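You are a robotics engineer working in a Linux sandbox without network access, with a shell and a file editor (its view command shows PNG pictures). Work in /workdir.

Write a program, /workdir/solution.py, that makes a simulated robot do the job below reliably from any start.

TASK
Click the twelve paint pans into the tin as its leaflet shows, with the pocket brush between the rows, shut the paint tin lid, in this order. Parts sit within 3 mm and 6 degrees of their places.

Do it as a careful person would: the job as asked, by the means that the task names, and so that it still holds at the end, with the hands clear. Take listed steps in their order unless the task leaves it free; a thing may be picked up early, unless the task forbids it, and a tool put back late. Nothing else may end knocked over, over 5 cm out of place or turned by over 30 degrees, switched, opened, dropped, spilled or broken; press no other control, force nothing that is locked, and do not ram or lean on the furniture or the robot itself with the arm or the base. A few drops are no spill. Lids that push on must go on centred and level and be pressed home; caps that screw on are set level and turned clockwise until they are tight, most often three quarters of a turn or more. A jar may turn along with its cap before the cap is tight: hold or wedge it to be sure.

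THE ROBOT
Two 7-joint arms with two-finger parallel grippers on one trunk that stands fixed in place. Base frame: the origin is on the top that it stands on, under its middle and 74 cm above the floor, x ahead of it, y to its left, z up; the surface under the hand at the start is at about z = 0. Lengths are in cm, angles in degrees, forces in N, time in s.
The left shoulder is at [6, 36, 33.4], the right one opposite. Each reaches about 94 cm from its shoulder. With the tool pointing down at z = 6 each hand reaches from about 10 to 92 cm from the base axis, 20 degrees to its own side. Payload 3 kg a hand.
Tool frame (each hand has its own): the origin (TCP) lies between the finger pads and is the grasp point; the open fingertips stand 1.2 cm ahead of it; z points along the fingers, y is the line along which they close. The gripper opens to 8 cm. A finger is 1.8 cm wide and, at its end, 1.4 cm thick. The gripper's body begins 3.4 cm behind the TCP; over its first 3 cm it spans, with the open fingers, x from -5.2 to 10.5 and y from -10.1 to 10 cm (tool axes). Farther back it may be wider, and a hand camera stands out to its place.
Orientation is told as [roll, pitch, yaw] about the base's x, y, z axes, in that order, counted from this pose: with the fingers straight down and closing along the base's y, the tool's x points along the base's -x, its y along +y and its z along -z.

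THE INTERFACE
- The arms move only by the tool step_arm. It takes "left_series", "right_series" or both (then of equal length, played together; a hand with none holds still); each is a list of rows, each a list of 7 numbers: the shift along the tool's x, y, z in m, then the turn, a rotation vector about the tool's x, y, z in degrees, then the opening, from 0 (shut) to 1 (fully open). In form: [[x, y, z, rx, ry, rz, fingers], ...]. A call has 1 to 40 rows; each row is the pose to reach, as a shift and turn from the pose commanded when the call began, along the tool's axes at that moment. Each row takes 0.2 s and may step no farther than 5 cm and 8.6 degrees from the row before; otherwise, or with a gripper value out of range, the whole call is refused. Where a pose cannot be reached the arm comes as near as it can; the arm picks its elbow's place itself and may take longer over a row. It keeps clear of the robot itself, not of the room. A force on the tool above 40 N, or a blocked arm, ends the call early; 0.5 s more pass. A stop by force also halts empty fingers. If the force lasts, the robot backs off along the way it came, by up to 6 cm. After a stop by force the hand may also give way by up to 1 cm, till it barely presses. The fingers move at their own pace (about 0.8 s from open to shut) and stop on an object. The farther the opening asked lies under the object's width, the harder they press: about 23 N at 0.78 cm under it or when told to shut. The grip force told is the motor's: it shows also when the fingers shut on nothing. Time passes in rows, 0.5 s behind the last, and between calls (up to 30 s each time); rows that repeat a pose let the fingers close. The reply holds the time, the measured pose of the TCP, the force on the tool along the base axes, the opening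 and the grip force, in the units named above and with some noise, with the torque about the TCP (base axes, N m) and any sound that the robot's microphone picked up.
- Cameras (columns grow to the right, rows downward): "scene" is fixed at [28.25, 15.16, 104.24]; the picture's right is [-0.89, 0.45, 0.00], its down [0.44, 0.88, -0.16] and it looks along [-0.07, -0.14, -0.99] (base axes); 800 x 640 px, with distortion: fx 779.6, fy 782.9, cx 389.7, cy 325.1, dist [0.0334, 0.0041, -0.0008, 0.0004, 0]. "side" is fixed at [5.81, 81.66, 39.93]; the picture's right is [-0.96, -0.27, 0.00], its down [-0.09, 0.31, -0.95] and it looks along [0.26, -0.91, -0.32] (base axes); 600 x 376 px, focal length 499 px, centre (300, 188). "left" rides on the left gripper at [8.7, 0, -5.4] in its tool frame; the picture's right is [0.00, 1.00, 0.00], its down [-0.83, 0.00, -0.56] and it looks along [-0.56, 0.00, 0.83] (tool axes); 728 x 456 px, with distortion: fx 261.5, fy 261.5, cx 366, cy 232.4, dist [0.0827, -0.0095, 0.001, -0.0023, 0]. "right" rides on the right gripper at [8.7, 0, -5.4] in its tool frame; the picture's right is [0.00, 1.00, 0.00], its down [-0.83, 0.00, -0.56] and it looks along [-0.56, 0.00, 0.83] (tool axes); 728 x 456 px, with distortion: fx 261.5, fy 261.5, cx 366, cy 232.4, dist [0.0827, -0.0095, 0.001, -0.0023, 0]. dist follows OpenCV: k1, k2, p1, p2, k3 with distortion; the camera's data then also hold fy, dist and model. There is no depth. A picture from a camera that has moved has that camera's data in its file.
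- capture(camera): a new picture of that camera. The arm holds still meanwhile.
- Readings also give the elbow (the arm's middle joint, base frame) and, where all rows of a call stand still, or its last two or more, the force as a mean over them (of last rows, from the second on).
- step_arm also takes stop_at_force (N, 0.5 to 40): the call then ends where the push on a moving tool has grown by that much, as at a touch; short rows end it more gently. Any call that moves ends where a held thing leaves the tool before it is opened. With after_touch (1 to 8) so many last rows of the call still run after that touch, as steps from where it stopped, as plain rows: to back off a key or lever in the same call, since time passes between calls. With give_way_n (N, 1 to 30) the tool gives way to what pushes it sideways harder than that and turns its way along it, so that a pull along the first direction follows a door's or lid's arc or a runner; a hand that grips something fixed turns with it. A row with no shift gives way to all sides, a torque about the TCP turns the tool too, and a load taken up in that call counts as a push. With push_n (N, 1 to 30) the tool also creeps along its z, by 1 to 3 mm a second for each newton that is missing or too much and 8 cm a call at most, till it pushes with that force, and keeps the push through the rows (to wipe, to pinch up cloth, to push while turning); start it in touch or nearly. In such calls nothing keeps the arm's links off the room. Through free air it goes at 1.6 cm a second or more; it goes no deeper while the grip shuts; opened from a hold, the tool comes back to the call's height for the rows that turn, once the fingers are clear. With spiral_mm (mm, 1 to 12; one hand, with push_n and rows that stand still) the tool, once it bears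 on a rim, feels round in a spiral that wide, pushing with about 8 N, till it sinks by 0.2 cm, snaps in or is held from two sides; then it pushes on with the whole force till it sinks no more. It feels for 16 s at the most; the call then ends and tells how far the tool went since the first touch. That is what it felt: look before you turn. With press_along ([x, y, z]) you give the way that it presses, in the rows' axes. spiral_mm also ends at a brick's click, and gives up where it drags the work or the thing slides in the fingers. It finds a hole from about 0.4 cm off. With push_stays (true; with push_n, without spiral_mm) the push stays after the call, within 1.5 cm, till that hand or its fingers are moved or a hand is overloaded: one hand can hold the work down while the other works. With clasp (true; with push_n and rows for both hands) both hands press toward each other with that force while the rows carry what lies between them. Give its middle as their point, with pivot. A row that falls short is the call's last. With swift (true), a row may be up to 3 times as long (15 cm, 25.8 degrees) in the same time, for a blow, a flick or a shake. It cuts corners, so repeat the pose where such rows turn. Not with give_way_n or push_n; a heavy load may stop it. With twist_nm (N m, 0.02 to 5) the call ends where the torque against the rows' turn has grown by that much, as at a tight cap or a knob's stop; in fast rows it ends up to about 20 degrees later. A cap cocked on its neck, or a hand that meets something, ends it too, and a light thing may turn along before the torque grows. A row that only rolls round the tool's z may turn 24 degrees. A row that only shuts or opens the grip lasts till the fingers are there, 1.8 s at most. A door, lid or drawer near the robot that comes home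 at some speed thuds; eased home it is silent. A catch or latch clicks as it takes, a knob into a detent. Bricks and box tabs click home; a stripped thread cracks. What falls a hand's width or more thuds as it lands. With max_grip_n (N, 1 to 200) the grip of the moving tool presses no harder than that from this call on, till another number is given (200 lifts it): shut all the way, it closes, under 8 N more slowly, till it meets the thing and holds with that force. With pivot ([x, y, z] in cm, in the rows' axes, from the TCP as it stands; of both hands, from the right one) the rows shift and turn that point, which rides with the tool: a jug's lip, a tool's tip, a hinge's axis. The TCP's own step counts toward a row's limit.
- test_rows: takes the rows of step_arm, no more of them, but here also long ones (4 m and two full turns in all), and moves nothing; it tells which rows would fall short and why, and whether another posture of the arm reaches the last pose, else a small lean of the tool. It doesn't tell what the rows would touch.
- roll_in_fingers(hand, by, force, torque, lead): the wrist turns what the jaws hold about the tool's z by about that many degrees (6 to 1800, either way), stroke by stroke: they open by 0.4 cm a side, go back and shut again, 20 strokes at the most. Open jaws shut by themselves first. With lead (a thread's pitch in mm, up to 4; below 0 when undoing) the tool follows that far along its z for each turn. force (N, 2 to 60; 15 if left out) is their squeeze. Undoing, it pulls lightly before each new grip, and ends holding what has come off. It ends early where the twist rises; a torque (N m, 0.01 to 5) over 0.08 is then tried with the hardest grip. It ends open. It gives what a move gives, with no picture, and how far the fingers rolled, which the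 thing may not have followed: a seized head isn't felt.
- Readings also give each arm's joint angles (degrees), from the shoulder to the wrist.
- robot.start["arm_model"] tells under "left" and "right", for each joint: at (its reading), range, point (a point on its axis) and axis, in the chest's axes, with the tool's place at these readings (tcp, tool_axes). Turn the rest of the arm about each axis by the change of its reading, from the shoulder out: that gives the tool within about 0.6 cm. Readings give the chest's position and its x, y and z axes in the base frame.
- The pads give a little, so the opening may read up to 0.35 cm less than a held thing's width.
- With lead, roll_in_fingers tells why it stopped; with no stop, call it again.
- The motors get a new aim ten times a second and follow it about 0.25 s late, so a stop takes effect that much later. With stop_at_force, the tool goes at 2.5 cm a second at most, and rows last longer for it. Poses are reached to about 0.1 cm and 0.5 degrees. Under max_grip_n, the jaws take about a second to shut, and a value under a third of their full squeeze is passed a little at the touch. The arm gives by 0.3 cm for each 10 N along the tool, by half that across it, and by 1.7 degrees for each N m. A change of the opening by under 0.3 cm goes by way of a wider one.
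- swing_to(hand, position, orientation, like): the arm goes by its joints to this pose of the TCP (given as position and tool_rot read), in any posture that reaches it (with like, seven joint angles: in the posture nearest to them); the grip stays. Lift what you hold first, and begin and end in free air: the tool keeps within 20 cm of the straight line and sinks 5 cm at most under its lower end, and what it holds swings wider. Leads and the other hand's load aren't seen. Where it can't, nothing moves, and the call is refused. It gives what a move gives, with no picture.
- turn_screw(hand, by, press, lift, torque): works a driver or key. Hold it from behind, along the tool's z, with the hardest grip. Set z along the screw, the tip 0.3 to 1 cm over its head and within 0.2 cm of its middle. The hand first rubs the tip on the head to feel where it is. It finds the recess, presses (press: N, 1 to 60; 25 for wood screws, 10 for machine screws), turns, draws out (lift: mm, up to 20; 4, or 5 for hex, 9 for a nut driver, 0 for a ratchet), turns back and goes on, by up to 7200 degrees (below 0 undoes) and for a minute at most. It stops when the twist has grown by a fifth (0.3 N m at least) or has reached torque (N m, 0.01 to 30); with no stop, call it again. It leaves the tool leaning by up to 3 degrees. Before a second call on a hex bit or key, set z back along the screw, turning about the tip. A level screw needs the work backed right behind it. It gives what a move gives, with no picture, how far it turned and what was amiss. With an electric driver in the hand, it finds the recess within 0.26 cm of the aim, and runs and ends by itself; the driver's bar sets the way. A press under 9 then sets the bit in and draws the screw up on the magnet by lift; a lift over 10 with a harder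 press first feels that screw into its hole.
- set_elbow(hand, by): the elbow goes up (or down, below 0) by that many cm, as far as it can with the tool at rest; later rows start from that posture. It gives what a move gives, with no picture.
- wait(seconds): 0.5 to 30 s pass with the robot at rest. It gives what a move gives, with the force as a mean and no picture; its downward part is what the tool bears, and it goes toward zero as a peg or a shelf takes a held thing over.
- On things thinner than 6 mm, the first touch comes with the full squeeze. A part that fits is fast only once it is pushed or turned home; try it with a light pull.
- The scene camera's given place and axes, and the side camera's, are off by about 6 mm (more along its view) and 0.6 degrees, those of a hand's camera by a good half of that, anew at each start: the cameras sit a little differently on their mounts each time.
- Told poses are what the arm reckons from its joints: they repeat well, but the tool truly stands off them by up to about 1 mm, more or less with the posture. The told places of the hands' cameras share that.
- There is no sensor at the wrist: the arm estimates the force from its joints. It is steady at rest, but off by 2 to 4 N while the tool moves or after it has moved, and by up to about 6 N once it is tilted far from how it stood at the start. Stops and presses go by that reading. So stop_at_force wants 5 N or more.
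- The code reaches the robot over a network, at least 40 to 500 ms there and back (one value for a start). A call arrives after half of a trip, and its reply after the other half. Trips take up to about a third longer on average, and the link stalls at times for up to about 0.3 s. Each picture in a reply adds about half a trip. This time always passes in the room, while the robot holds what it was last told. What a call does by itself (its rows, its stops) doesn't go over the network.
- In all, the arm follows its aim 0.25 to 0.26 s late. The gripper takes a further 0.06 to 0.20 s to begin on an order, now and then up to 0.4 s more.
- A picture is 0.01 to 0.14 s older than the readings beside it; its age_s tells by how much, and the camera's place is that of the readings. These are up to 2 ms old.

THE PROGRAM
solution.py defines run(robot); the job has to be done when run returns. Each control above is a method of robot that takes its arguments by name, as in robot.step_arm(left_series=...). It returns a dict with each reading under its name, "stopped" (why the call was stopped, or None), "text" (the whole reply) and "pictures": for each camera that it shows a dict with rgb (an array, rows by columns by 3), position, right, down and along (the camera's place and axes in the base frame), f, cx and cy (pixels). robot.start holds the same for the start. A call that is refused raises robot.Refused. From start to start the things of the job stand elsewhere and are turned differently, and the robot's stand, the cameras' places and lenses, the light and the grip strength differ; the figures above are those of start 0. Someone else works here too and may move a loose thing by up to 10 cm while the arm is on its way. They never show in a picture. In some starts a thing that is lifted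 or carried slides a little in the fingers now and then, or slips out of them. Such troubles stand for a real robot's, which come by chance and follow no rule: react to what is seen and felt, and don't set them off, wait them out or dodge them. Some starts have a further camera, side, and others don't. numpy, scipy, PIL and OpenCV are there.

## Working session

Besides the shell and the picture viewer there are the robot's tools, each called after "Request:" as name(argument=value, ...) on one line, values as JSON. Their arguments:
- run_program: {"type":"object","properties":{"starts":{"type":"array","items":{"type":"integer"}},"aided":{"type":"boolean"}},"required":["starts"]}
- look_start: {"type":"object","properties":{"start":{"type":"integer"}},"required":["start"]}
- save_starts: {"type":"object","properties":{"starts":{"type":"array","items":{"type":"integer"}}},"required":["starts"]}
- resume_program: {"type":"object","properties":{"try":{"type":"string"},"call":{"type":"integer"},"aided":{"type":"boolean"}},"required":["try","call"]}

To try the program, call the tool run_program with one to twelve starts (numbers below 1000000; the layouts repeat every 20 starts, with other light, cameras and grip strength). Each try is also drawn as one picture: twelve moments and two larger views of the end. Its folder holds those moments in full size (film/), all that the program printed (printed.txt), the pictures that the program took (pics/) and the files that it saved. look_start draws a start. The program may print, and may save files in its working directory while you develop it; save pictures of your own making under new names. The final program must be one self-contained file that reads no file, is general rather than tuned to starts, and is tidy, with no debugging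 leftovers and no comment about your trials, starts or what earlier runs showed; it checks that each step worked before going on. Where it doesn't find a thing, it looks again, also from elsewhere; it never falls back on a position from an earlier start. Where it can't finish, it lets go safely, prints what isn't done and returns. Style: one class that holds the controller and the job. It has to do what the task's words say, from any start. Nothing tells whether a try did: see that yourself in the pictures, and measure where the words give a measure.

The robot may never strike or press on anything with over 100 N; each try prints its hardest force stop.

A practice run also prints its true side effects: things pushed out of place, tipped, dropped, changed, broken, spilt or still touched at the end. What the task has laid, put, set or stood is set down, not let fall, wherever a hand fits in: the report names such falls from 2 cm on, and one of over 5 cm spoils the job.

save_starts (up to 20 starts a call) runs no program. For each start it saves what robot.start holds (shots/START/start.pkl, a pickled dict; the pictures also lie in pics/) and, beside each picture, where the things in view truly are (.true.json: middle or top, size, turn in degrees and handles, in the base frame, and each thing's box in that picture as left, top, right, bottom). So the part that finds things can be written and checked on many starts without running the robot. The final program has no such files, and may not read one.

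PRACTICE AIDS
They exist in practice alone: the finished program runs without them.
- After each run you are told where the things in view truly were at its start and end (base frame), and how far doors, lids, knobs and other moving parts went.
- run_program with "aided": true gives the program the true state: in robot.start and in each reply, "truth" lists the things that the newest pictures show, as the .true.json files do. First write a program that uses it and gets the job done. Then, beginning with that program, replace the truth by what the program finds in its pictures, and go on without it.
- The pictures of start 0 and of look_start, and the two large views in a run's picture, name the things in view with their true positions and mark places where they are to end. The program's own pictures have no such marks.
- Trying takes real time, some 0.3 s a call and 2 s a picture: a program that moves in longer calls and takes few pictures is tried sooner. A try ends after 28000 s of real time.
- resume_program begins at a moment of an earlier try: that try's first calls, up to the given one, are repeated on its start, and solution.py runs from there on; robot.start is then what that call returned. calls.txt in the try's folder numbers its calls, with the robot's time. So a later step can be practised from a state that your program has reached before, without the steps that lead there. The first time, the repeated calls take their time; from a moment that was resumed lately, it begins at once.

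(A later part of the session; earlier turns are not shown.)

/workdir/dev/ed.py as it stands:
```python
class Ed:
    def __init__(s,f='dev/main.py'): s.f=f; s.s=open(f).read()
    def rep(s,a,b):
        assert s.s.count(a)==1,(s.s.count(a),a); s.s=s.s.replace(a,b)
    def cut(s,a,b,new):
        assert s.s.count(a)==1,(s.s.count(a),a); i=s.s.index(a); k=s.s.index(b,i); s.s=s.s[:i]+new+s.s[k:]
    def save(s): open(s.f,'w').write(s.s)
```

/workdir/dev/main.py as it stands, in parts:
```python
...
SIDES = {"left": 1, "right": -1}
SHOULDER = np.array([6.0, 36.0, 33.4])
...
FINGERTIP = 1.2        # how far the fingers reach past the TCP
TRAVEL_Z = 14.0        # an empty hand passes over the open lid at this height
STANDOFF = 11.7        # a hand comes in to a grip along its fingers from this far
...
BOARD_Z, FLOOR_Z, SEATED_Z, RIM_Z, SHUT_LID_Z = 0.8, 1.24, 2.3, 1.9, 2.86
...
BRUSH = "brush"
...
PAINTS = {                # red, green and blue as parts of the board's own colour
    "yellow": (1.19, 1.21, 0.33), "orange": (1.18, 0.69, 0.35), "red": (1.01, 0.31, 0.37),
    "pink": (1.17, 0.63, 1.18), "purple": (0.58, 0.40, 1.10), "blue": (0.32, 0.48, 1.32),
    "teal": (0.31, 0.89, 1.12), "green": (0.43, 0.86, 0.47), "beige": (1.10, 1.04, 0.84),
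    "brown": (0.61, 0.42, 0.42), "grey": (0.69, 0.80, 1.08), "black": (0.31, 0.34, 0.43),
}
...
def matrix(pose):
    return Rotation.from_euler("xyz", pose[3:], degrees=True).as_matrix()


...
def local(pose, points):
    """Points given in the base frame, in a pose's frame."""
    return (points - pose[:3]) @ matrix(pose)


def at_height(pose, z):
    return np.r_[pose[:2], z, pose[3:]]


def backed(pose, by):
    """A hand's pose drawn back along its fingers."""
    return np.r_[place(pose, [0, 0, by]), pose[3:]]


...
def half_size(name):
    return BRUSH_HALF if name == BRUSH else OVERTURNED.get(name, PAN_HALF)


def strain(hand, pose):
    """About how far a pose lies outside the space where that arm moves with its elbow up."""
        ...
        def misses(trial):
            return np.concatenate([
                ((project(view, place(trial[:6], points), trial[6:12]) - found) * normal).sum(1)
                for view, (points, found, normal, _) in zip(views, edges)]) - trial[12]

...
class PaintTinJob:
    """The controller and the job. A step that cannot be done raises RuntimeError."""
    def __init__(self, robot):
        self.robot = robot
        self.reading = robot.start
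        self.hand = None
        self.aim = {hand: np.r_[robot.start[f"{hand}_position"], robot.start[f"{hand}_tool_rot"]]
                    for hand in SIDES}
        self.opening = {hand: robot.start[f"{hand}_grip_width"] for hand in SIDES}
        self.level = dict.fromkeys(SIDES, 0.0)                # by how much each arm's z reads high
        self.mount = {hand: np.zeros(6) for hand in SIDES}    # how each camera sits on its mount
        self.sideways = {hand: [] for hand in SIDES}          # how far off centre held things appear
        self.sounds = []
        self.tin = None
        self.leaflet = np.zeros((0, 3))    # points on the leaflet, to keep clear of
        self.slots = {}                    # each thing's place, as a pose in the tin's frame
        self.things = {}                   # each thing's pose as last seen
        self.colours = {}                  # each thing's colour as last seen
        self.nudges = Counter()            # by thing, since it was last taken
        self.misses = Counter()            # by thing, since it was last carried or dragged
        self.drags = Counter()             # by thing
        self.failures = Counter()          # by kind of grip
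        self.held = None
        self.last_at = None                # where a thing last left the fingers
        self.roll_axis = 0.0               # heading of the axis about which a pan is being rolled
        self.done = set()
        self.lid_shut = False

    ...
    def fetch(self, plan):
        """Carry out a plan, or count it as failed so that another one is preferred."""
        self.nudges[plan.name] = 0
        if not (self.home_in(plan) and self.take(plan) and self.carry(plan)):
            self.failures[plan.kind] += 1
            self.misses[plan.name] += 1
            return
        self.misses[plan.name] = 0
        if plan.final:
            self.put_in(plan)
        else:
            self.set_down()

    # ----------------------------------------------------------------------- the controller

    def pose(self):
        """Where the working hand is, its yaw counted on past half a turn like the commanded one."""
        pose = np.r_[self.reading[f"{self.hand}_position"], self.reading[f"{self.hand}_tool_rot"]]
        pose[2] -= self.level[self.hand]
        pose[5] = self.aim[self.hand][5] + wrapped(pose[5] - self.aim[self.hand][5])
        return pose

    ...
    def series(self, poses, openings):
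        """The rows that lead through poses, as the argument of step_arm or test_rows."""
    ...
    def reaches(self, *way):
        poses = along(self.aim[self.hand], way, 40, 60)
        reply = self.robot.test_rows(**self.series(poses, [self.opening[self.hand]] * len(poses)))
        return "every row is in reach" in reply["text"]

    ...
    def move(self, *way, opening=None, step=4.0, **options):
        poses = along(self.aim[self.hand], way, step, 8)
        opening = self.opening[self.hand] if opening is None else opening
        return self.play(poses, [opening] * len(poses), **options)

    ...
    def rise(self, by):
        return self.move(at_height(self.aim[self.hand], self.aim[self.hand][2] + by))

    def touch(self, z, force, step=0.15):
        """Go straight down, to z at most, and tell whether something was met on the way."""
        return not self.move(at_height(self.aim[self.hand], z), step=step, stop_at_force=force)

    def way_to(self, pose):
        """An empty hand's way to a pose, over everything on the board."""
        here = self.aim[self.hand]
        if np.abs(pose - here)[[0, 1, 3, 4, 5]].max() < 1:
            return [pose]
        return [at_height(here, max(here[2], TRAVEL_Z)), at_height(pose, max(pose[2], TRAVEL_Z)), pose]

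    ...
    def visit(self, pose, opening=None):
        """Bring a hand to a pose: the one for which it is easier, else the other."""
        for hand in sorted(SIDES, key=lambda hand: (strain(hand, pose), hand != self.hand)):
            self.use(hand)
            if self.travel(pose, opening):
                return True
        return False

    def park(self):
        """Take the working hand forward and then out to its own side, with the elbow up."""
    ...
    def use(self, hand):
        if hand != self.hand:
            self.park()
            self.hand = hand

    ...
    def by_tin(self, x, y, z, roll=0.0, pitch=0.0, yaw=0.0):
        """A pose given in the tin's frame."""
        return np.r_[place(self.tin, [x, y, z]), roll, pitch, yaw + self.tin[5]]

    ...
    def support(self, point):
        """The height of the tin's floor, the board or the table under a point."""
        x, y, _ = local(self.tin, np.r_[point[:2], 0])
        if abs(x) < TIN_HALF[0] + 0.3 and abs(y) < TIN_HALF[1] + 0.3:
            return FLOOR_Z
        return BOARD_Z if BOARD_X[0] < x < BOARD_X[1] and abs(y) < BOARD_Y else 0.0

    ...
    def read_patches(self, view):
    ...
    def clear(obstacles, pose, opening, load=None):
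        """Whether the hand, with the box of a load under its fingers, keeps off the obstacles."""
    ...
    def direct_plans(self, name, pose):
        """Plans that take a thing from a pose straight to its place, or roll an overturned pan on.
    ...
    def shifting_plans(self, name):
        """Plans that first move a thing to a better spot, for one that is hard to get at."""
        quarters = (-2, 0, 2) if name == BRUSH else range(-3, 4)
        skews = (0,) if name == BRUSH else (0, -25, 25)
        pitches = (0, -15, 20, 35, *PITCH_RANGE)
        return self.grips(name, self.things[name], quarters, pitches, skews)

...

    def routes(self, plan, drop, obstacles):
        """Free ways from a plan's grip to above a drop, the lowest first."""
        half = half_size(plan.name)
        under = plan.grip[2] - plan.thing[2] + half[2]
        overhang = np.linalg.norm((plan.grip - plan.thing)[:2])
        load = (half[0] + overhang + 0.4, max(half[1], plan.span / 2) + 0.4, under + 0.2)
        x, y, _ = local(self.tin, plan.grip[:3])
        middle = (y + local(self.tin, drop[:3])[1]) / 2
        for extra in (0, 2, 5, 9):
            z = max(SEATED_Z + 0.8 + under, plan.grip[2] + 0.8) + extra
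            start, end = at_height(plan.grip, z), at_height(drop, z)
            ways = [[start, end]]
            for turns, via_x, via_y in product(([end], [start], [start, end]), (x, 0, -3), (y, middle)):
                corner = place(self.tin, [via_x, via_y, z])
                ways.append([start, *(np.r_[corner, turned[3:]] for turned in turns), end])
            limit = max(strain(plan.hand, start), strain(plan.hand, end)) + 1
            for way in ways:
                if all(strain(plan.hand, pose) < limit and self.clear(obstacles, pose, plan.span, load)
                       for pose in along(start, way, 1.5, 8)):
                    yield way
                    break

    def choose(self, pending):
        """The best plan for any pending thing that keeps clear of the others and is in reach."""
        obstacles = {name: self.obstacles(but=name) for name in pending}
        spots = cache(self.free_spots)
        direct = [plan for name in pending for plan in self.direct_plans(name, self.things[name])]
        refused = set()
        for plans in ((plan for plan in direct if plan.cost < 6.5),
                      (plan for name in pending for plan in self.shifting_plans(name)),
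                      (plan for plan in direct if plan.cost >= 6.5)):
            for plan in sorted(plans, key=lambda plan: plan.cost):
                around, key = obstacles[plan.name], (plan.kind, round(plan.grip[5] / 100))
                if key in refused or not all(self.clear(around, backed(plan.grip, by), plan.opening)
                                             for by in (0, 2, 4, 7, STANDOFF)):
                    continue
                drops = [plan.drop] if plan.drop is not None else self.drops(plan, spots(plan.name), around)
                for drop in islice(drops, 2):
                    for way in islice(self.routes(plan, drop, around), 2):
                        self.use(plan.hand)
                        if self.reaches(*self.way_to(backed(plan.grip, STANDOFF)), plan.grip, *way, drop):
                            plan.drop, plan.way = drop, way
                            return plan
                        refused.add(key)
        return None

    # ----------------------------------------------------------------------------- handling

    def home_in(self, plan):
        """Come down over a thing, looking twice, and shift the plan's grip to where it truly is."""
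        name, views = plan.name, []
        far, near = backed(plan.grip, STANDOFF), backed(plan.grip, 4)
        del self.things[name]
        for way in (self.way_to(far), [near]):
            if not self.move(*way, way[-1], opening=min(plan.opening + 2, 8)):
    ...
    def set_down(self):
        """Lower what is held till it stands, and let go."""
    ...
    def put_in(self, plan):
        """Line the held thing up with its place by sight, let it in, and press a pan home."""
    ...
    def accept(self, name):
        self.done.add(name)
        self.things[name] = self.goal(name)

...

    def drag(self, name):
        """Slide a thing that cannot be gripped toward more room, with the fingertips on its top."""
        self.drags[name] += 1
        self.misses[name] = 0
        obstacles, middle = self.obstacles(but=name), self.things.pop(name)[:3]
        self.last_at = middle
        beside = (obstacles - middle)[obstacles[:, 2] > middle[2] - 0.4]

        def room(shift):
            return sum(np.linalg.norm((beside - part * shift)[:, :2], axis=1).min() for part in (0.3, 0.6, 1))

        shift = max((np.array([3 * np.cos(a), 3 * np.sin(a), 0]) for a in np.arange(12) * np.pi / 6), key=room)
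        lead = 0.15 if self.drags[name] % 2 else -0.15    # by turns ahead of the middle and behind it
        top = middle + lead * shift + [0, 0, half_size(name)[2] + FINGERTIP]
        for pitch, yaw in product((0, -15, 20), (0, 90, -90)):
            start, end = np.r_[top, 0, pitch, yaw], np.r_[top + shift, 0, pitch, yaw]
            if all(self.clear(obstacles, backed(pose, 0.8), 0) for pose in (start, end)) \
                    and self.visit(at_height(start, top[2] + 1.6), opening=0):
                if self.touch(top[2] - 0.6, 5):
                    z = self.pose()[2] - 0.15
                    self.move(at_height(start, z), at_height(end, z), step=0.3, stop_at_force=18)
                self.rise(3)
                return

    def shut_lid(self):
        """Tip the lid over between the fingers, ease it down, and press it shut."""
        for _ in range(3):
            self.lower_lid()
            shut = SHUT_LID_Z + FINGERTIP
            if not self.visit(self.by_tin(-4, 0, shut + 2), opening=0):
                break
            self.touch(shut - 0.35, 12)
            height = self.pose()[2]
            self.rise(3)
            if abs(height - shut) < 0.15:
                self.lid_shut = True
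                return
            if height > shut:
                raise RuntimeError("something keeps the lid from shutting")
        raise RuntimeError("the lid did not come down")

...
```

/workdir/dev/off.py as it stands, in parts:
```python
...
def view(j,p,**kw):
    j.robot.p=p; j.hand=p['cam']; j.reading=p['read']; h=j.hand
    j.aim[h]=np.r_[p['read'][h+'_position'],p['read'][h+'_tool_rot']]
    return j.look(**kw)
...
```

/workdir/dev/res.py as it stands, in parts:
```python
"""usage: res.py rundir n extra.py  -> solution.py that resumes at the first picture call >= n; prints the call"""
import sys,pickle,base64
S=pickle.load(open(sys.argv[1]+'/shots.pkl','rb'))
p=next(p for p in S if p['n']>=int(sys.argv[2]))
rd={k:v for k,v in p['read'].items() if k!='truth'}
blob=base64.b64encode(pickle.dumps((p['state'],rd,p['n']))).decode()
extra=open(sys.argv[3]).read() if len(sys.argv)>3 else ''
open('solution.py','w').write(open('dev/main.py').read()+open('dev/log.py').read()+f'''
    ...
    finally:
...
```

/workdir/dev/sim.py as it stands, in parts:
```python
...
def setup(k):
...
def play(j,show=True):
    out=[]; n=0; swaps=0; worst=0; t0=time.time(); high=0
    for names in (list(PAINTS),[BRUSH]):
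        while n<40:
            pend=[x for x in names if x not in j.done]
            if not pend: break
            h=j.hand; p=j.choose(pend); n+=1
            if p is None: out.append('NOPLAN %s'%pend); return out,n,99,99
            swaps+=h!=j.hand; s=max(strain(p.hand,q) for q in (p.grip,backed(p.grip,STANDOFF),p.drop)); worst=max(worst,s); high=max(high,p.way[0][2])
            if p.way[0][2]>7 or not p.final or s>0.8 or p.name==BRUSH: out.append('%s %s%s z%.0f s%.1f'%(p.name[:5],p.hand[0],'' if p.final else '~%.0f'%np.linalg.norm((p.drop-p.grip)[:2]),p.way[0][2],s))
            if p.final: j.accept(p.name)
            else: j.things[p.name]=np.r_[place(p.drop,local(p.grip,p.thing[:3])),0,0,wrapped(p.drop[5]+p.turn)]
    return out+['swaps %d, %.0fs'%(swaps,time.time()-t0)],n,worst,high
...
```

```bash
cd /workdir; python - <<'E'
import sys; sys.path.insert(0,'dev')
from ed import Ed
e=Ed()
e.rep('''    def routes(self, plan, drop, obstacles):
        """Free ways from a plan's grip to above a drop, the lowest first."""''','''    def routes(self, plan, drop, obstacles, lifts):
        """Free ways from a plan's grip to above a drop, so much higher than the things in the tin."""''')
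e.rep('''        for extra in (0, 2, 5, 9):
            z = max(SEATED_Z + 0.8 + under, plan.grip[2] + 0.8) + extra
''','''        for lift in lifts:
            z = max(SEATED_Z + under, plan.grip[2]) + lift
''')
e.cut('''    def choose(self, pending):''','''    # ----------------------------------------------------------------------------- handling''','''    def choose(self, pending):
        """The best plan for any pending thing that keeps clear of the others and is in reach."""
        obstacles = {name: self.obstacles(but=name) for name in pending}
        spots = cache(self.free_spots)
        refused = set()
        for plan, lifts in self.candidates(pending):
            around, key = obstacles[plan.name], (plan.kind, round(plan.grip[5] / 100), lifts)
            if key in refused or not all(self.clear(around, backed(plan.grip, by), plan.opening)
                                         for by in (0, 2, 4, 7, STANDOFF)):
                continue
            drops = [plan.drop] if plan.final else self.drops(plan, spots(plan.name), around)
            for drop in islice(drops, 2):
                for way in self.routes(plan, drop, around, lifts):
                    self.use(plan.hand)
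                    if self.reaches(*self.way_to(backed(plan.grip, STANDOFF)), plan.grip, *way, drop):
                        plan.drop, plan.way = drop, way
                        return plan
                    refused.add(key)
        return None

    def candidates(self, pending):
        """Plans with the heights to carry at, the most welcome first: a low way lets nothing fall far."""
        low, high = (0.8, 2.8), (5.8, 9.8)
        direct = [plan for name in pending for plan in self.direct_plans(name, self.things[name])]
        easy = [plan for plan in direct if plan.cost < 6.5 + 4 * self.shifts[plan.name]]
        yield from product(sorted(easy, key=lambda plan: plan.cost), [low])
        shifting = [plan for name in pending for plan in self.shifting_plans(name)]
        fresh = [plan for plan in shifting if self.shifts[plan.name] < 2]
        for plans, lifts in ((fresh, low), (direct, low), (direct, high), (shifting, low), (shifting, high)):
            yield from product(sorted(plans, key=lambda plan: plan.cost), [lifts])

''')
e.rep('''        if plan.final:
            self.put_in(plan)
        else:
            self.set_down()
''','''        if plan.final:
            self.put_in(plan)
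        else:
            self.set_down()
        self.shifts[plan.name] = 0 if plan.final or plan.roll else self.shifts[plan.name] + 1
''')
e.rep('''        self.drags = Counter()             # by thing
''','''        self.shifts = Counter()            # by thing, since it was last put in or rolled
        self.drags = Counter()             # by thing
''')
e.save()
e=Ed('dev/sim.py')
e.rep('''            if p.final: j.accept(p.name)
''','''            j.shifts[p.name]+=1
            if p.final: j.accept(p.name)
''')
e.save()
E
cd dev; (python sim.py 0 1 2 3 4 5 6 7 8 9 >/tmp/s0 &  python sim.py 10 11 12 13 14 15 16 17 18 19 > /tmp/s1; wait); cat /tmp/s0 /tmp/s1 | cut -c1-260 | grep -v "^[0-9]* 13 "
cat > sim2.py <<'E'
from sim import *
def perturb(j,rng,names):
    for n in names:
        for _ in range(200):
            a=rng.uniform(0,6.283); r=rng.uniform(3,10); p=j.things[n]+[r*np.cos(a),r*np.sin(a),0,0,0,rng.uniform(-35,35)]
            h=half_size(n); x,y,_=local(j.tin,p[:3])
            if j.support(p)==BOARD_Z and x>-9.5 and not (np.abs(local(p,j.obstacles(but=n)))<h+[.7,.7,1.5]).all(1).any(): j.things[n]=p; break
if __name__=='__main__':
  for seed in range(int(sys.argv[1]),int(sys.argv[2])):
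    rng=np.random.default_rng(seed); k=seed%20; j=setup(k); names=list(rng.choice(list(PAINTS),2,replace=False))+[BRUSH]*(seed%3==0); perturb(j,rng,names)
    st={n:np.r_[local(j.tin,j.things[n][:3])[:2],j.things[n][5]].round().tolist() for n in names}
    o,n,w,h=play(j)
    if n>17 or w>2.2 or h>7.5: print(seed,k,n,st,' | '.join(o),flush=True)
E
(timeout 500 python sim2.py 0 70 >/tmp/s0 & timeout 500 python sim2.py 70 140 > /tmp/s1; wait); cat /tmp/s0 /tmp/s1 | sed 's/np.str_//g' | cut -c1-330
```

```text
0 15 black r~4 z5 s0.0 | red r~2 z5 s0.0 | brush l z5 s0.0 | swaps 2, 3s
3 15 black r~4 z5 s0.0 | red r~4 z5 s0.0 | brush l z5 s0.0 | swaps 2, 3s
4 14 yello r~2 z5 s0.3 | brush l z5 s0.0 | swaps 2, 2s
5 15 red r~4 z5 s0.0 | grey l~4 z5 s0.0 | brush l z5 s0.0 | swaps 2, 3s
8 14 brown l z5 s1.0 | red l~4 z5 s0.0 | brush l z5 s0.0 | swaps 2, 2s
9 15 red l z5 s1.0 | orang l~8 z5 s0.2 | black r~4 z5 s0.0 | brush r z7 s0.0 | swaps 3, 3s
11 14 beige r~4 z5 s0.4 | brush r z7 s0.0 | swaps 1, 2s
13 15 yello r~4 z5 s0.0 | red l~4 z5 s0.0 | brush l z5 s0.0 | swaps 2, 3s
16 16 black l z5 s1.5 | brown l~4 z5 s0.0 | grey l~6 z5 s0.8 | red r~6 z5 s0.0 | brush l z5 s1.6 | swaps 2, 4s
18 14 red l z5 s1.0 | black l~4 z5 s0.0 | brush r z7 s0.0 | swaps 3, 2s
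19 14 yello r~4 z5 s0.0 | brush l z5 s0.0 | swaps 2, 2s
1 1 14 {('blue'): [8.0, -12.0, -11.0], ('teal'): [-1.0, 19.0, 19.0]} blue l~3 z6 s2.8 | brush r z7 s0.0 | swaps 3, 2s
3 3 18 {('orange'): [-9.0, 20.0, 12.0], ('beige'): [5.0, 22.0, -28.0], 'brush': [17.0, -22.0, 97.0]} pink r~3 z5 s0.0 | beige r~4 z5 s0.0 | black r~4 z5 s0.0 | red r~4 z5 s0.0 | brush r~12 z5 s0.0 | brush l z5 s0.0 | swaps 4, 7s
23 3 18 {('beige'): [5.0, 16.0, 6.0], ('yellow'): [4.0, -16.0, -11.0]} teal r~4 z5 s0.0 | black r~4 z5 s0.0 | yello r~7 z5 s0.0 | beige l~3 z5 s0.0 | red l~4 z5 s0.0 | brush l z5 s0.0 | swaps 2, 6s
39 19 17 {('teal'): [10.0, 17.0, 20.0], ('grey'): [-6.0, -30.0, -110.0], 'brush': [16.0, -13.0, 106.0]} yello r~4 z5 s0.0 | teal l~6 z5 s0.0 | red l~4 z5 s0.3 | grey l~5 z5 s0.0 | NOPLAN ['brush']
48 8 14 {('purple'): [-1.0, 18.0, -54.0], ('orange'): [-8.0, 12.0, -16.0], 'brush': [18.0, -19.0, 100.0]} brown l z5 s1.0 | red l~4 z5 s0.0 | NOPLAN ['brush']
51 11 14 {('purple'): [-2.0, 15.0, -18.0], ('black'): [-2.0, 28.0, 3.0], 'brush': [18.0, -18.0, 81.0]} beige r~4 z5 s0.4 | NOPLAN ['brush']
57 17 14 {('yellow'): [-1.0, -16.0, -25.0], ('beige'): [9.0, 16.0, -9.0], 'brush': [17.0, -16.0, 93.0]} beige l~3 z5 s0.0 | NOPLAN ['brush']
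96 16 18 {('brown'): [1.0, -29.0, 40.0], ('beige'): [6.0, 11.0, 17.0], 'brush': [12.0, -16.0, 87.0]} black l z5 s1.5 | beige l~5 z5 s0.0 | brown r~7 z5 s0.0 | grey l~6 z5 s0.8 | red r~6 z5 s0.0 | brush r~6 z5 s0.0 | brush l z5 s0.0 | swaps 6, 6s
108 8 14 {('yellow'): [8.0, -11.0, 24.0], ('grey'): [-1.0, -23.0, 17.0], 'brush': [8.0, -22.0, 93.0]} brown r~2 z5 s0.0 | red r~4 z5 s0.0 | NOPLAN ['yellow']
126 6 12 {('yellow'): [12.0, -10.0, -30.0], ('pink'): [9.0, 31.0, 38.0], 'brush': [6.0, -21.0, 110.0]} NOPLAN ['yellow']
129 9 15 {('purple'): [-1.0, 11.0, -29.0], ('teal'): [6.0, 19.0, 10.0], 'brush': [18.0, -23.0, 110.0]} red l z5 s1.0 | purpl l~4 z5 s0.2 | orang r z5 s1.9 | black r~4 z5 s0.0 | NOPLAN ['brush']
```

```bash
cd /workdir/dev; cat > t24.py <<'E'
from sim2 import *
j=setup(17); L=local(j.tin,j.leaflet)
for z in range(-2,28,3):
    m=np.abs(L[:,2]-z)<0.6
    if m.any(): print(z,L[m,0].min().round(1),L[m,0].max().round(1),L[m,1].min().round(1),L[m,1].max().round(1))
for p in P[::3]:
    q=job(p); q.read_patches(view(q,p)); L=local(q.tin,q.leaflet); m=np.abs(L[:,2]-5)<0.6
    t=[t for t in p['truth'] or [] if 'leaflet' in t['name']]
    print(p['d'][-12:],L[m,0].min().round(1),L[m,0].max().round(1),L[:,2].min().round(1),L[:,2].max().round(1),L[:,1].mean().round(1),t and (local(q.tin,np.array(t[0]['centre'])),t[0]['size'],t[0]['tilt']))
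E
python t24.py
```

```text
1 23.1 25.0 -20.3 23.7
4 25.1 26.5 -20.4 23.6
7 26.6 28.5 -20.4 23.6
10 28.6 30.1 -20.5 23.5
13 30.1 32.1 -20.5 23.5
16 32.1 33.6 -20.6 23.4
19 33.6 35.1 -20.6 23.3
22 35.6 37.1 -20.7 23.3
25 37.1 38.6 -20.7 23.2
s/015_start1 26.9 27.4 -0.3 28.3 5.7 []
/016_start16 26.2 26.9 -0.5 28.4 6.8 []
/017_start22 25.0 27.2 -0.4 28.3 2.5 []
/017_start25 24.8 26.5 -0.3 28.3 2.5 []
/022_start24 24.9 25.8 -0.4 28.3 7.0 []
/022_start28 25.6 25.6 -0.4 28.3 -0.1 []
/022_start32 26.1 26.7 -0.3 28.5 0.1 []
/027_start28 25.6 25.7 -0.4 28.4 -0.1 []
/028_start26 26.4 26.7 -0.3 28.3 4.3 []
```

```bash
cd /workdir; python - <<'E'
import sys; sys.path.insert(0,'dev')
from ed import Ed
e=Ed()
e.cut('''    def drag(self, name):''','''    def shut_lid(self):''','''    def drag(self, name):
        """Slide or roll a thing that cannot be gripped toward more room, the fingertips on its top."""
        self.drags[name] += 1
        self.misses[name] = 0
        ways = self.drag_ways(name)
        self.last_at = self.things.pop(name)[:3]
        for start, end in islice(ways, 3):
            if self.visit(at_height(start, start[2] + 1.6), opening=0):
                if self.touch(start[2] - 0.6, 5):
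                    z = self.pose()[2] - 0.15
                    self.move(at_height(start, z), at_height(end, z), step=0.3, stop_at_force=18)
                self.rise(3)
                return

''')
e.rep('''    # ----------------------------------------------------------------------------- handling
''','''    def drag_ways(self, name):
        """The hand's first and last poses for dragging a thing away from its neighbours."""
        obstacles, middle = self.obstacles(but=name), self.things[name][:3]
        beside = (obstacles - middle)[obstacles[:, 2] > middle[2] - 0.4, :2]
        open_ground = self.by_tin(2, np.copysign(19, local(self.tin, middle)[1]), middle[2])[:3]

        def merit(shift):
            room = sum(np.linalg.norm(beside - part * shift[:2], axis=1).min().clip(0, 4) for part in (0.4, 1))
            return room - 0.2 * np.linalg.norm(middle + shift - open_ground)

        shift = max((2.6 * np.array([np.cos(a), np.sin(a), 0]) for a in np.arange(12) * np.pi / 6), key=merit)
        lead = 0.17 if self.drags[name] % 2 and name != BRUSH else -0.2    # ahead of the middle or behind
        top = middle + lead * shift + [0, 0, half_size(name)[2] + FINGERTIP]
        ways = [(np.r_[top, 0, pitch, yaw], np.r_[top + shift, 0, pitch, yaw])
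                for pitch, yaw in product((0, -15, 20, -28), (0, 45, -45, 90, -90))]
        return [way for way in ways if all(self.clear(obstacles, at_height(pose, z), 0) for pose in way
                                           for z in np.arange(top[2] + 0.8, TRAVEL_Z, 2))]

    # ----------------------------------------------------------------------------- handling
''')
e.rep('''        for start, end in islice(ways, 3):
''','''        for start, end in ways[:3]:
''')
e.save()
e=Ed('dev/sim.py')
e.rep('''            if p is None: out.append('NOPLAN %s'%pend); return out,n,99,99
''','''            if p is None:
                name=pend[0]; j.drags[name]+=1; w=j.drag_ways(name)
                if not w or j.drags[name]>4: out.append('NOPLAN %s'%pend); return out,n,99,99
                s=(w[0][1]-w[0][0])*(.5 if name==BRUSH else 1); j.things[name]=j.things[name]+s; out.append('DRAG %s %s %s'%(name,s[:2].round(1),w[0][0][4:])); worst=3; continue
''')
e.save()
E
cd dev; for s in 39 48 51 57 108 126 129; do python sim2.py $s $((s+1)); done | sed 's/np.str_//g' | cut -c1-430
```

```text
39 19 17 {('teal'): [10.0, 17.0, 20.0], ('grey'): [-6.0, -30.0, -110.0], 'brush': [16.0, -13.0, 106.0]} yello r~4 z5 s0.0 | teal l~6 z5 s0.0 | red l~4 z5 s0.3 | grey l~5 z5 s0.0 | NOPLAN ['brush']
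48 8 17 {('purple'): [-1.0, 18.0, -54.0], ('orange'): [-8.0, 12.0, -16.0], 'brush': [18.0, -19.0, 100.0]} brown l z5 s1.0 | red l~4 z5 s0.0 | DRAG brush [-1.3  0. ] [0. 0.] | DRAG brush [-1.3  0. ] [0. 0.] | brush r~10 z5 s0.0 | brush l z5 s0.0 | swaps 4, 3s
51 11 16 {('purple'): [-2.0, 15.0, -18.0], ('black'): [-2.0, 28.0, 3.0], 'brush': [18.0, -18.0, 81.0]} beige r~4 z5 s0.4 | DRAG brush [-1.3  0. ] [0. 0.] | brush r~11 z5 s0.0 | brush r z7 s0.0 | swaps 1, 3s
57 17 14 {('yellow'): [-1.0, -16.0, -25.0], ('beige'): [9.0, 16.0, -9.0], 'brush': [17.0, -16.0, 93.0]} beige l~3 z5 s0.0 | NOPLAN ['brush']
108 8 17 {('yellow'): [8.0, -11.0, 24.0], ('grey'): [-1.0, -23.0, 17.0], 'brush': [8.0, -22.0, 93.0]} brown r~2 z5 s0.0 | red r~4 z5 s0.0 | DRAG yellow [ 1.3 -2.3] [-28.  45.] | yello r~15 z5 s0.0 | brush l z5 s0.0 | swaps 6, 4s
126 6 12 {('yellow'): [12.0, -10.0, -30.0], ('pink'): [9.0, 31.0, 38.0], 'brush': [6.0, -21.0, 110.0]} NOPLAN ['yellow']
129 9 17 {('purple'): [-1.0, 11.0, -29.0], ('teal'): [6.0, 19.0, 10.0], 'brush': [18.0, -23.0, 110.0]} red l z5 s1.0 | purpl l~4 z5 s0.2 | orang r z5 s1.9 | black r~4 z5 s0.0 | DRAG brush [-1.1  0.7] [0. 0.] | brush r~10 z5 s0.0 | brush l z5 s0.0 | swaps 4, 5s
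```

```bash
cd /workdir; python dev/res.py runs/028_start30 393 dev/srch.py
```

```text
resume at call 394 ['search']
```

Request:
resume_program(try="028_start30", call=394, aided=true)

```text
start 30: the program ran to its end; ended at 541 s after 34 calls; force stops 0; side effects: none; picture: runs/033_start30/film.png
truly, at the start (base frame, cm): pocket brush middle [40.5, -23.5, 1.3], turned -90.0 degrees; yellow paint pan middle [32.8, -15.8, 1.4], turned -95.0 degrees; orange paint pan middle [25.0, 16.0, 1.4], turned -92.0 degrees; red paint pan middle [25.0, -29.0, 1.4], turned -85.0 degrees; pink paint pan middle [34.2, 21.2, 1.4], turned 46.0 degrees; purple paint pan middle [25.0, 10.0, 1.4], turned -98.0 degrees; blue paint pan middle [33.0, -23.0, 1.4], turned -88.0 degrees; teal paint pan middle [33.0, 16.0, 1.4], turned -89.0 degrees; green paint pan middle [25.0, -17.0, 1.4], turned -97.0 degrees; beige paint pan middle [33.0, 10.0, 1.4], turned -95.0 degrees; brown paint pan middle [33.0, -29.0, 1.4], turned -82.0 degrees; grey paint pan middle [25.0, -23.0, 1.4], turned -91.0 degrees; black paint pan middle [26.8, 22.6, 1.4], turned -90.0 degrees; paint tin lid middle [40.3, -3.5, 6.3], turned to 125.0 degrees (shut 0.0, open 125.0); paint tin leaflet middle [62.7, -2.1, 13.3], turned -92.0 degrees; paint tin drawing board middle [35.0, -3.5, 0.7], turned -90.0 degrees
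truly, at the end (base frame, cm): pocket brush middle [40.5, -23.5, 1.3], turned -90.0 degrees; yellow paint pan middle [33.3, 2.0, 1.8], turned 90.0 degrees; orange paint pan middle [33.3, -0.2, 1.8], turned -91.0 degrees; red paint pan middle [33.3, -2.4, 1.8], turned -90.0 degrees; pink paint pan middle [33.3, -4.6, 1.8], turned 90.0 degrees; purple paint pan middle [33.3, -6.8, 1.8], turned -91.0 degrees; blue paint pan middle [33.3, -9.1, 1.8], turned -90.0 degrees; teal paint pan middle [27.7, 2.0, 1.8], turned -90.0 degrees; green paint pan middle [27.7, -0.2, 1.8], turned -90.0 degrees; beige paint pan middle [27.7, -2.4, 1.8], turned -90.0 degrees; brown paint pan middle [28.2, -26.0, 1.8], turned -30.0 degrees; grey paint pan middle [27.7, -6.8, 1.8], turned -90.0 degrees; black paint pan middle [27.7, -9.1, 1.8], turned -90.0 degrees; paint tin lid middle [40.3, -3.5, 6.3], turned to 125.0 degrees (shut 0.0, open 125.0); paint tin middle [30.5, -3.5, 1.4], turned -90.0 degrees; paint tin drawing board middle [35.0, -3.5, 0.7], turned -90.0 degrees
truly, parts that move: paint tin lid turns from 0 (shut) to 125 (open) degrees: 125 at the start, 125 to 125 on the way, 125 at the end
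  #394-397 search brown true [ -3.  -22.    1.4 -90.  180. ] seen False ('upside down', -3.0, -22.1, 1.3)
#400 plan pan upside down left shift cost 0.0 [ 28. -26.   2.   0. -28. -90.] -> [  28.  -26.    3.    0.   48. -210.] ways 2 z 4.8
 #416 l [25.75, -24.12, 14.5] left hand out of reach, approached as far as the arm can: row 2 (row 2: the arm would meet the other arm; short by 0.4 cm and 4.0 degrees)
 #418 l [25.96, -24.08, 14.65] left hand out of reach, approached as far as the arm can: row 1 (row 1: the arm would meet the other arm; short by 2.8 cm and 6.0 degrees)
 #420 l [25.97, -24.08, 14.65] left hand out of reach, approached as far as the arm can: row 1 (row 1: the arm would meet the other arm; short by 0.7 cm and 7.0 degrees)
  #413-421 search brown true [ -2.4 -22.4   1.8 -30.   90. ] seen False
Stopped: the left arm does not get out of the way
 #423 l [25.97, -24.08, 14.65] left hand out of reach, approached as far as the arm can: row 1 (row 1: the arm would meet the other arm; short by 0.7 cm and 7.0 degrees)
 #425 l [25.97, -24.08, 14.65] left hand out of reach, approached as far as the arm can: row 1 (row 1: the arm would meet the other arm; short by 3.6 cm and 8.0 degrees)
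 #427 l [25.97, -24.08, 14.64] left hand out of reach, approached as far as the arm can: row 1 (row 1: the arm would meet the other arm; short by 0.7 cm and 7.0 degrees)
The hand could not be parked: the left arm does not get out of the way
Not in place: brown, brush
The lid is not shut.
calls 428 t 540.8
```

```bash
cd /workdir; cat > /tmp/x.py <<'E'

def run(robot):
    j = PaintTinJob(robot); j.hand = 'left'; r = robot.start
    print({k: v for k, v in r.items() if k.startswith(('left_', 'right_'))})
    here = j.aim['left'] = j.pose()
    for d in ([4,0,0,0,0,0],[0,4,0,0,0,0],[0,0,4,0,0,0],[0,0,-3,0,0,0],[3,3,0,0,0,0],[0,0,0,0,-8,0],[0,0,0,0,8,0],[0,0,0,0,0,8],[0,0,0,0,0,-8]):
        print(d, robot.test_rows(**j.series([here + d], [8]))['text'][:200].replace('\n', '|'))
E
cat dev/main.py /tmp/x.py > solution.py
```

```text
(no output)
```

Request:
resume_program(try="033_start30", call=416)

```text
start 30: the program ran to its end; ended at 531 s after 9 calls; force stops 0; side effects: none; picture: runs/034_start30/film.png
truly, at the start (base frame, cm): pocket brush middle [40.5, -23.5, 1.3], turned -90.0 degrees; yellow paint pan middle [32.8, -15.8, 1.4], turned -95.0 degrees; orange paint pan middle [25.0, 16.0, 1.4], turned -92.0 degrees; red paint pan middle [25.0, -29.0, 1.4], turned -85.0 degrees; pink paint pan middle [34.2, 21.2, 1.4], turned 46.0 degrees; purple paint pan middle [25.0, 10.0, 1.4], turned -98.0 degrees; blue paint pan middle [33.0, -23.0, 1.4], turned -88.0 degrees; teal paint pan middle [33.0, 16.0, 1.4], turned -89.0 degrees; green paint pan middle [25.0, -17.0, 1.4], turned -97.0 degrees; beige paint pan middle [33.0, 10.0, 1.4], turned -95.0 degrees; brown paint pan middle [33.0, -29.0, 1.4], turned -82.0 degrees;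 grey paint pan middle [25.0, -23.0, 1.4], turned -91.0 degrees; black paint pan middle [26.8, 22.6, 1.4], turned -90.0 degrees; paint tin lid middle [40.3, -3.5, 6.3], turned to 125.0 degrees (shut 0.0, open 125.0); paint tin leaflet middle [62.7, -2.1, 13.3], turned -92.0 degrees; paint tin drawing board middle [35.0, -3.5, 0.7], turned -90.0 degrees
truly, at the end (base frame, cm): pocket brush middle [40.5, -23.5, 1.3], turned -90.0 degrees; yellow paint pan middle [33.3, 2.0, 1.8], turned 90.0 degrees; orange paint pan middle [33.3, -0.2, 1.8], turned -91.0 degrees; red paint pan middle [33.3, -2.4, 1.8], turned -90.0 degrees; pink paint pan middle [33.3, -4.6, 1.8], turned 90.0 degrees; purple paint pan middle [33.3, -6.8, 1.8], turned -91.0 degrees; blue paint pan middle [33.3, -9.1, 1.8], turned -90.0 degrees; teal paint pan middle [27.7, 2.0, 1.8], turned -90.0 degrees; green paint pan middle [27.7, -0.2, 1.8], turned -90.0 degrees; beige paint pan middle [27.7, -2.4, 1.8], turned -90.0 degrees; brown paint pan middle [28.2, -26.0, 1.8], turned -30.0 degrees; grey paint pan middle [27.7, -6.8, 1.8], turned -90.0 degrees; black paint pan middle [27.7, -9.1, 1.8], turned -90.0 degrees; paint tin lid middle [40.3, -3.5, 6.3], turned to 125.0 degrees (shut 0.0, open 125.0); paint tin middle [30.5, -3.5, 1.4], turned -90.0 degrees; paint tin drawing board middle [35.0, -3.5, 0.7], turned -90.0 degrees
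truly, parts that move: paint tin lid turns from 0 (shut) to 125 (open) degrees: 125 at the start, 125 to 125 on the way, 125 at the end
{'left_position': [25.75, -24.13, 14.51], 'left_tool_rot': [0.3, 46.1, 158.9], 'left_force': [0.0, 0.6, 0.6], 'left_wrist_torque': [-0.16, 0.08, -0.01], 'left_grip_width': 8.0, 'left_gripper_force': 0.0, 'left_joint angles': [50.1, 28.8, 29.3, 117.6, -91.0, 47.5, -54.1], 'left_elbow': [16.69, 16.9, 57.59], 'right_position': [43.93, -54.0, 26.04], 'right_tool_rot': [-0.1, -0.1, -20.0], 'right_force': [0.1, 0.4, -1.2], 'right_wrist_torque': [-0.01, -0.02, -0.1], 'right_grip_width': 7.94, 'right_gripper_force': 0.1, 'right_joint angles': [-24.6, -16.4, -0.7, 148.0, -0.3, 48.3, -5.1], 'right_elbow': [4.99, -35.7, 66.0]}
[4, 0, 0, 0, 0, 0] every row is in reach
[0, 4, 0, 0, 0, 0] every row is in reach
[0, 0, 4, 0, 0, 0] left hand would fall short: row 1 (row 1: the arm would meet the other arm; short by 3.9 cm and 0.0 degrees; no clear posture reaches the last pose from here; it does with the tool turned by [-5.0, -1
[0, 0, -3, 0, 0, 0] every row is in reach
[3, 3, 0, 0, 0, 0] every row is in reach
[0, 0, 0, 0, -8, 0] left hand would fall short: row 1 (row 1: the arm would meet the other arm; short by 0.0 cm and 8.0 degrees; no clear posture reaches the last pose from here; it does with the tool turned by [-5.0, -1
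[0, 0, 0, 0, 8, 0] every row is in reach
[0, 0, 0, 0, 0, 8] left hand would fall short: row 1 (row 1: the arm would meet the other arm; short by 0.0 cm and 8.0 degrees; no clear posture reaches the last pose from here; it does with the tool turned by [-3.0, -1
[0, 0, 0, 0, 0, -8] every row is in reach
```

```bash
cd /workdir; python - <<'E'
import sys; sys.path.insert(0,'dev')
from ed import Ed
e=Ed()
e.cut('''    def park(self):''','''    def use(self, hand):''','''    def park(self):
        """Take the working hand out to its own side, with the elbow up."""
        side, here = SIDES[self.hand], self.aim[self.hand]
        self.move(at_height(here, np.clip(here[2], TRAVEL_Z, 28)))
        aside = np.array([44, 54 * side, 26, 0, 0, 20.0 * side])
        for _ in range(4):
            arrived = self.move(np.array([44, self.aim[self.hand][1], 26, 0, 0, 0]), aside, opening=8)
            self.reading = self.robot.set_elbow(hand=self.hand, by=20)
            here = self.aim[self.hand] = self.pose()
            if arrived:
                return
            self.move(np.r_[(here[:2] + [42, 0]) / 2, here[2:]])    # unturned, away from the robot itself
        raise RuntimeError(f"the {self.hand} arm does not get out of the way")

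''')
e.save()
E
python dev/res.py runs/028_start30 393 dev/srch.py
```

```text
resume at call 394 ['search']
```

Request:
resume_program(try="028_start30", call=394, aided=true)

```text
start 30: the program ran to its end; ended at 681 s after 118 calls; force stops 0; side effects: none; picture: runs/035_start30/film.png
truly, at the start (base frame, cm): pocket brush middle [40.5, -23.5, 1.3], turned -90.0 degrees; yellow paint pan middle [32.8, -15.8, 1.4], turned -95.0 degrees; orange paint pan middle [25.0, 16.0, 1.4], turned -92.0 degrees; red paint pan middle [25.0, -29.0, 1.4], turned -85.0 degrees; pink paint pan middle [34.2, 21.2, 1.4], turned 46.0 degrees; purple paint pan middle [25.0, 10.0, 1.4], turned -98.0 degrees; blue paint pan middle [33.0, -23.0, 1.4], turned -88.0 degrees; teal paint pan middle [33.0, 16.0, 1.4], turned -89.0 degrees; green paint pan middle [25.0, -17.0, 1.4], turned -97.0 degrees; beige paint pan middle [33.0, 10.0, 1.4], turned -95.0 degrees; brown paint pan middle [33.0, -29.0, 1.4], turned -82.0 degrees; grey paint pan middle [25.0, -23.0, 1.4], turned -91.0 degrees; black paint pan middle [26.8, 22.6, 1.4], turned -90.0 degrees; paint tin lid middle [40.3, -3.5, 6.3], turned to 125.0 degrees (shut 0.0, open 125.0); paint tin leaflet middle [62.7, -2.1, 13.3], turned -92.0 degrees; paint tin drawing board middle [35.0, -3.5, 0.7], turned -90.0 degrees
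truly, at the end (base frame, cm): pocket brush middle [30.6, -3.5, 1.7], turned -90.0 degrees; yellow paint pan middle [33.4, 2.0, 1.8], turned 90.0 degrees; orange paint pan middle [33.4, -0.2, 1.8], turned -91.0 degrees; red paint pan middle [33.4, -2.4, 1.8], turned -90.0 degrees; pink paint pan middle [33.4, -4.6, 1.8], turned 90.0 degrees; purple paint pan middle [33.4, -6.8, 1.8], turned -91.0 degrees; blue paint pan middle [33.4, -9.1, 1.8], turned -90.0 degrees; teal paint pan middle [27.8, 2.0, 1.8], turned -90.0 degrees; green paint pan middle [27.8, -0.2, 1.8], turned -90.0 degrees; beige paint pan middle [27.8, -2.4, 1.8], turned -90.0 degrees; brown paint pan middle [27.8, -4.6, 1.8], turned 90.0 degrees; grey paint pan middle [27.8, -6.8, 1.8], turned -90.0 degrees; black paint pan middle [27.8, -9.1, 1.8], turned -90.0 degrees; paint tin lid middle [30.5, -3.5, 2.6], turned to -0.0 degrees (shut 0.0, open 125.0)
truly, parts that move: paint tin lid turns from 0 (shut) to 125 (open) degrees: 125 at the start, -0 to 125 on the way, -0 at the end
  #394-397 search brown true [ -3.  -22.    1.4 -90.  180. ] seen False ('upside down', -3.0, -22.1, 1.3)
#400 plan pan upside down left shift cost 0.0 [ 28. -26.   2.   0. -28. -90.] -> [  28.  -26.    3.    0.   48. -210.] ways 2 z 4.8
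 #410 l [27.53, -25.64, 4.82] stopped in row 1 (left hand): the held thing left the tool; the commanded pose is now the measured one
 #411 l [27.51, -25.64, 5.03] left hand out of reach, approached as far as the arm can: row 1 (row 1: the arm would meet the other arm; short by 2.7 cm and 0.0 degrees)
#411 carry failed pan upside down [  27.51  -25.64    5.01    0.2    29.8  -181.  ] 0.0
 #413 l [27.51, -25.64, 5.02] left hand out of reach, approached as far as the arm can: row 1 (row 1: the arm would meet the other arm; short by 3.0 cm and 0.0 degrees)
 #414 l [27.64, -25.69, 5.23] left hand out of reach, approached as far as the arm can: row 1 (row 1: the arm would meet the other arm; short by 0.8 cm and 6.0 degrees)
  #411-423 search brown true [  -1.   -21.8    1.4 -173.   180. ] seen False ('upside down', -0.9, -21.8, 1.3)
#427 plan pan upside down left shift cost 2.1 [ 30. -25.   2.   0.  48.   6.] -> [ 31. -26.   2.   0. -28.   0.] ways 2 z 4.8
 #441 l [28.66, -25.6, 6.21] left hand out of reach, approached as far as the arm can: row 1 (row 1: the arm would meet the other arm; short by 2.4 cm and 0.0 degrees)
  #439-447 search brown true [ -0.6 -22.    1.4   0.    0. ] seen [ -0.5 -22.    1.4   0.    0.   90. ]
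  #487-490 search brush true [ -0.    0.    1.7 -90.   52. ] seen [-0.   0.   1.7  0.   0.  89.8]
#494 nudge brush 1 OK [ 30.5  -3.5   1.7 -90.   60. ]
 #503 l [28.21, -3.46, 4.7] heard: click
brush [ 30.6  -3.5   1.7 -90.   58. ]
The tin is filled and shut.
calls 512 t 681.4
```

```bash
cd /workdir; python - <<'E'
import sys; sys.path.insert(0,'dev')
from ed import Ed
e=Ed()
e.cut('''def strain(hand, pose):''','''# ------------------------------------------------------------------------------------ vision''','''def strain(hand, pose):
    """About how far a pose lies outside the space where that arm moves freely with its elbow up."""
    side, up = SIDES[hand], matrix(pose)[:, 2]
    arm = pose[:3] + 20.7 * up - SHOULDER * [1, side, 1]
    outward = arm - up * (arm @ up)
    stretch = np.linalg.norm(arm - 8.8 * outward / np.linalg.norm(outward))
    twist = side * (np.degrees(np.arctan2(arm[1], arm[0])) - pose[5])
    past_trunk = (pose[:3] + 9 * up) @ [-1.15, -side, 0]
    to_other_arm = np.hypot(arm[0], arm[1] + 2 * side * SHOULDER[1])
    excess = (23.3 - stretch, stretch - 68, (twist - 190) / 10, (-95 - twist) / 10, past_trunk,
              19.5 - to_other_arm)
    return sum(max(0.0, amount) for amount in excess)


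''')
e.save()
E
cd dev; (python sim.py 0 1 2 3 4 5 6 7 8 9 >/tmp/s0 &  python sim.py 10 11 12 13 14 15 16 17 18 19 > /tmp/s1; wait); cat /tmp/s0 /tmp/s1 | cut -c1-260 | grep -v "^[0-9]* 13 "
(timeout 450 python sim2.py 0 70 >/tmp/s0 & timeout 450 python sim2.py 70 140 > /tmp/s1; wait); cat /tmp/s0 /tmp/s1 | sed 's/np.str_//g' | cut -c1-330
```

```text
0 15 black r~4 z5 s0.0 | red r~2 z5 s0.0 | brush l z5 s0.0 | swaps 2, 2s
3 15 black r~4 z5 s0.0 | red r~4 z5 s0.0 | brush l z5 s0.0 | swaps 2, 2s
4 14 yello r~2 z5 s0.3 | brush l z5 s0.0 | swaps 2, 1s
5 15 black r z5 s1.2 | red r~4 z5 s0.0 | grey l~4 z5 s0.0 | brush l z5 s0.0 | swaps 2, 2s
8 14 brown l z5 s1.0 | red l~4 z5 s0.0 | brush l z5 s0.0 | swaps 2, 1s
9 16 orang r~5 z5 s0.0 | black r~4 z5 s0.0 | red r~4 z5 s0.0 | brush l z5 s0.0 | swaps 2, 3s
11 14 beige r~4 z5 s0.4 | brush r z7 s0.0 | swaps 1, 1s
13 15 yello r~4 z5 s0.0 | red l~4 z5 s0.0 | brush l z5 s0.0 | swaps 2, 2s
16 16 black l z5 s1.5 | brown l~4 z5 s0.0 | grey l~6 z5 s0.8 | red r~6 z5 s0.0 | brush l z5 s1.6 | swaps 2, 2s
18 14 red l z5 s2.1 | black l~4 z5 s0.0 | brush r z7 s0.0 | swaps 3, 1s
19 14 yello r~4 z5 s0.0 | brush l z5 s0.0 | swaps 2, 1s
1 1 14 {('blue'): [8.0, -12.0, -11.0], ('teal'): [-1.0, 19.0, 19.0]} red l z5 s0.9 | blue l~3 z6 s2.8 | brush r z7 s0.0 | swaps 3, 1s
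3 3 18 {('orange'): [-9.0, 20.0, 12.0], ('beige'): [5.0, 22.0, -28.0], 'brush': [17.0, -22.0, 97.0]} pink r~3 z5 s0.0 | beige r~4 z5 s0.0 | black r~4 z5 s0.0 | red r~4 z5 s0.0 | brush r~12 z5 s0.0 | brush l z5 s0.0 | swaps 4, 4s
23 3 18 {('beige'): [5.0, 16.0, 6.0], ('yellow'): [4.0, -16.0, -11.0]} teal r~4 z5 s0.0 | black r~4 z5 s0.0 | yello r~7 z5 s0.0 | beige l~3 z5 s0.0 | red l~4 z5 s0.0 | brush l z5 s0.0 | swaps 2, 4s
39 19 17 {('teal'): [10.0, 17.0, 20.0], ('grey'): [-6.0, -30.0, -110.0], 'brush': [16.0, -13.0, 106.0]} yello r~4 z5 s0.0 | teal l~6 z5 s0.0 | red l~4 z5 s0.3 | grey l~5 z5 s0.0 | NOPLAN ['brush']
48 8 17 {('purple'): [-1.0, 18.0, -54.0], ('orange'): [-8.0, 12.0, -16.0], 'brush': [18.0, -19.0, 100.0]} brown l z5 s1.0 | red l~4 z5 s0.0 | DRAG brush [-1.3  0. ] [0. 0.] | DRAG brush [-1.3  0. ] [0. 0.] | brush r~10 z5 s0.0 | brush l z5 s0.0 | swaps 4, 2s
51 11 16 {('purple'): [-2.0, 15.0, -18.0], ('black'): [-2.0, 28.0, 3.0], 'brush': [18.0, -18.0, 81.0]} beige r~4 z5 s0.4 | DRAG brush [-1.3  0. ] [0. 0.] | brush r~11 z5 s0.0 | brush r z7 s0.0 | swaps 1, 2s
57 17 14 {('yellow'): [-1.0, -16.0, -25.0], ('beige'): [9.0, 16.0, -9.0], 'brush': [17.0, -16.0, 93.0]} beige l~3 z5 s0.0 | NOPLAN ['brush']
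96 16 18 {('brown'): [1.0, -29.0, 40.0], ('beige'): [6.0, 11.0, 17.0], 'brush': [12.0, -16.0, 87.0]} black l z5 s1.5 | beige l~5 z5 s0.0 | brown r~7 z5 s0.0 | grey l~6 z5 s0.8 | red r~6 z5 s0.0 | brush r~6 z5 s0.0 | brush l z5 s0.0 | swaps 6, 4s
108 8 17 {('yellow'): [8.0, -11.0, 24.0], ('grey'): [-1.0, -23.0, 17.0], 'brush': [8.0, -22.0, 93.0]} brown r~2 z5 s0.0 | red r~4 z5 s0.0 | DRAG yellow [ 1.3 -2.3] [-28.  45.] | yello r~15 z5 s0.0 | brush l z5 s0.0 | swaps 6, 2s
126 6 12 {('yellow'): [12.0, -10.0, -30.0], ('pink'): [9.0, 31.0, 38.0], 'brush': [6.0, -21.0, 110.0]} NOPLAN ['yellow']
129 9 19 {('purple'): [-1.0, 11.0, -29.0], ('teal'): [6.0, 19.0, 10.0], 'brush': [18.0, -23.0, 110.0]} orang r~5 z5 s0.0 | purpl r~4 z5 s0.0 | black r~4 z5 s0.0 | red r~4 z5 s0.0 | DRAG brush [-1.1  0.7] [0. 0.] | brush r~10 z5 s0.0 | brush l z5 s0.0 | swaps 4, 5s
```

```bash
cd /workdir; cp dev/main.py dev/main_v4.py; cat dev/main.py dev/log.py > solution.py; python -c "import ast;ast.parse(open('solution.py').read())"
```

```text
(no output)
```

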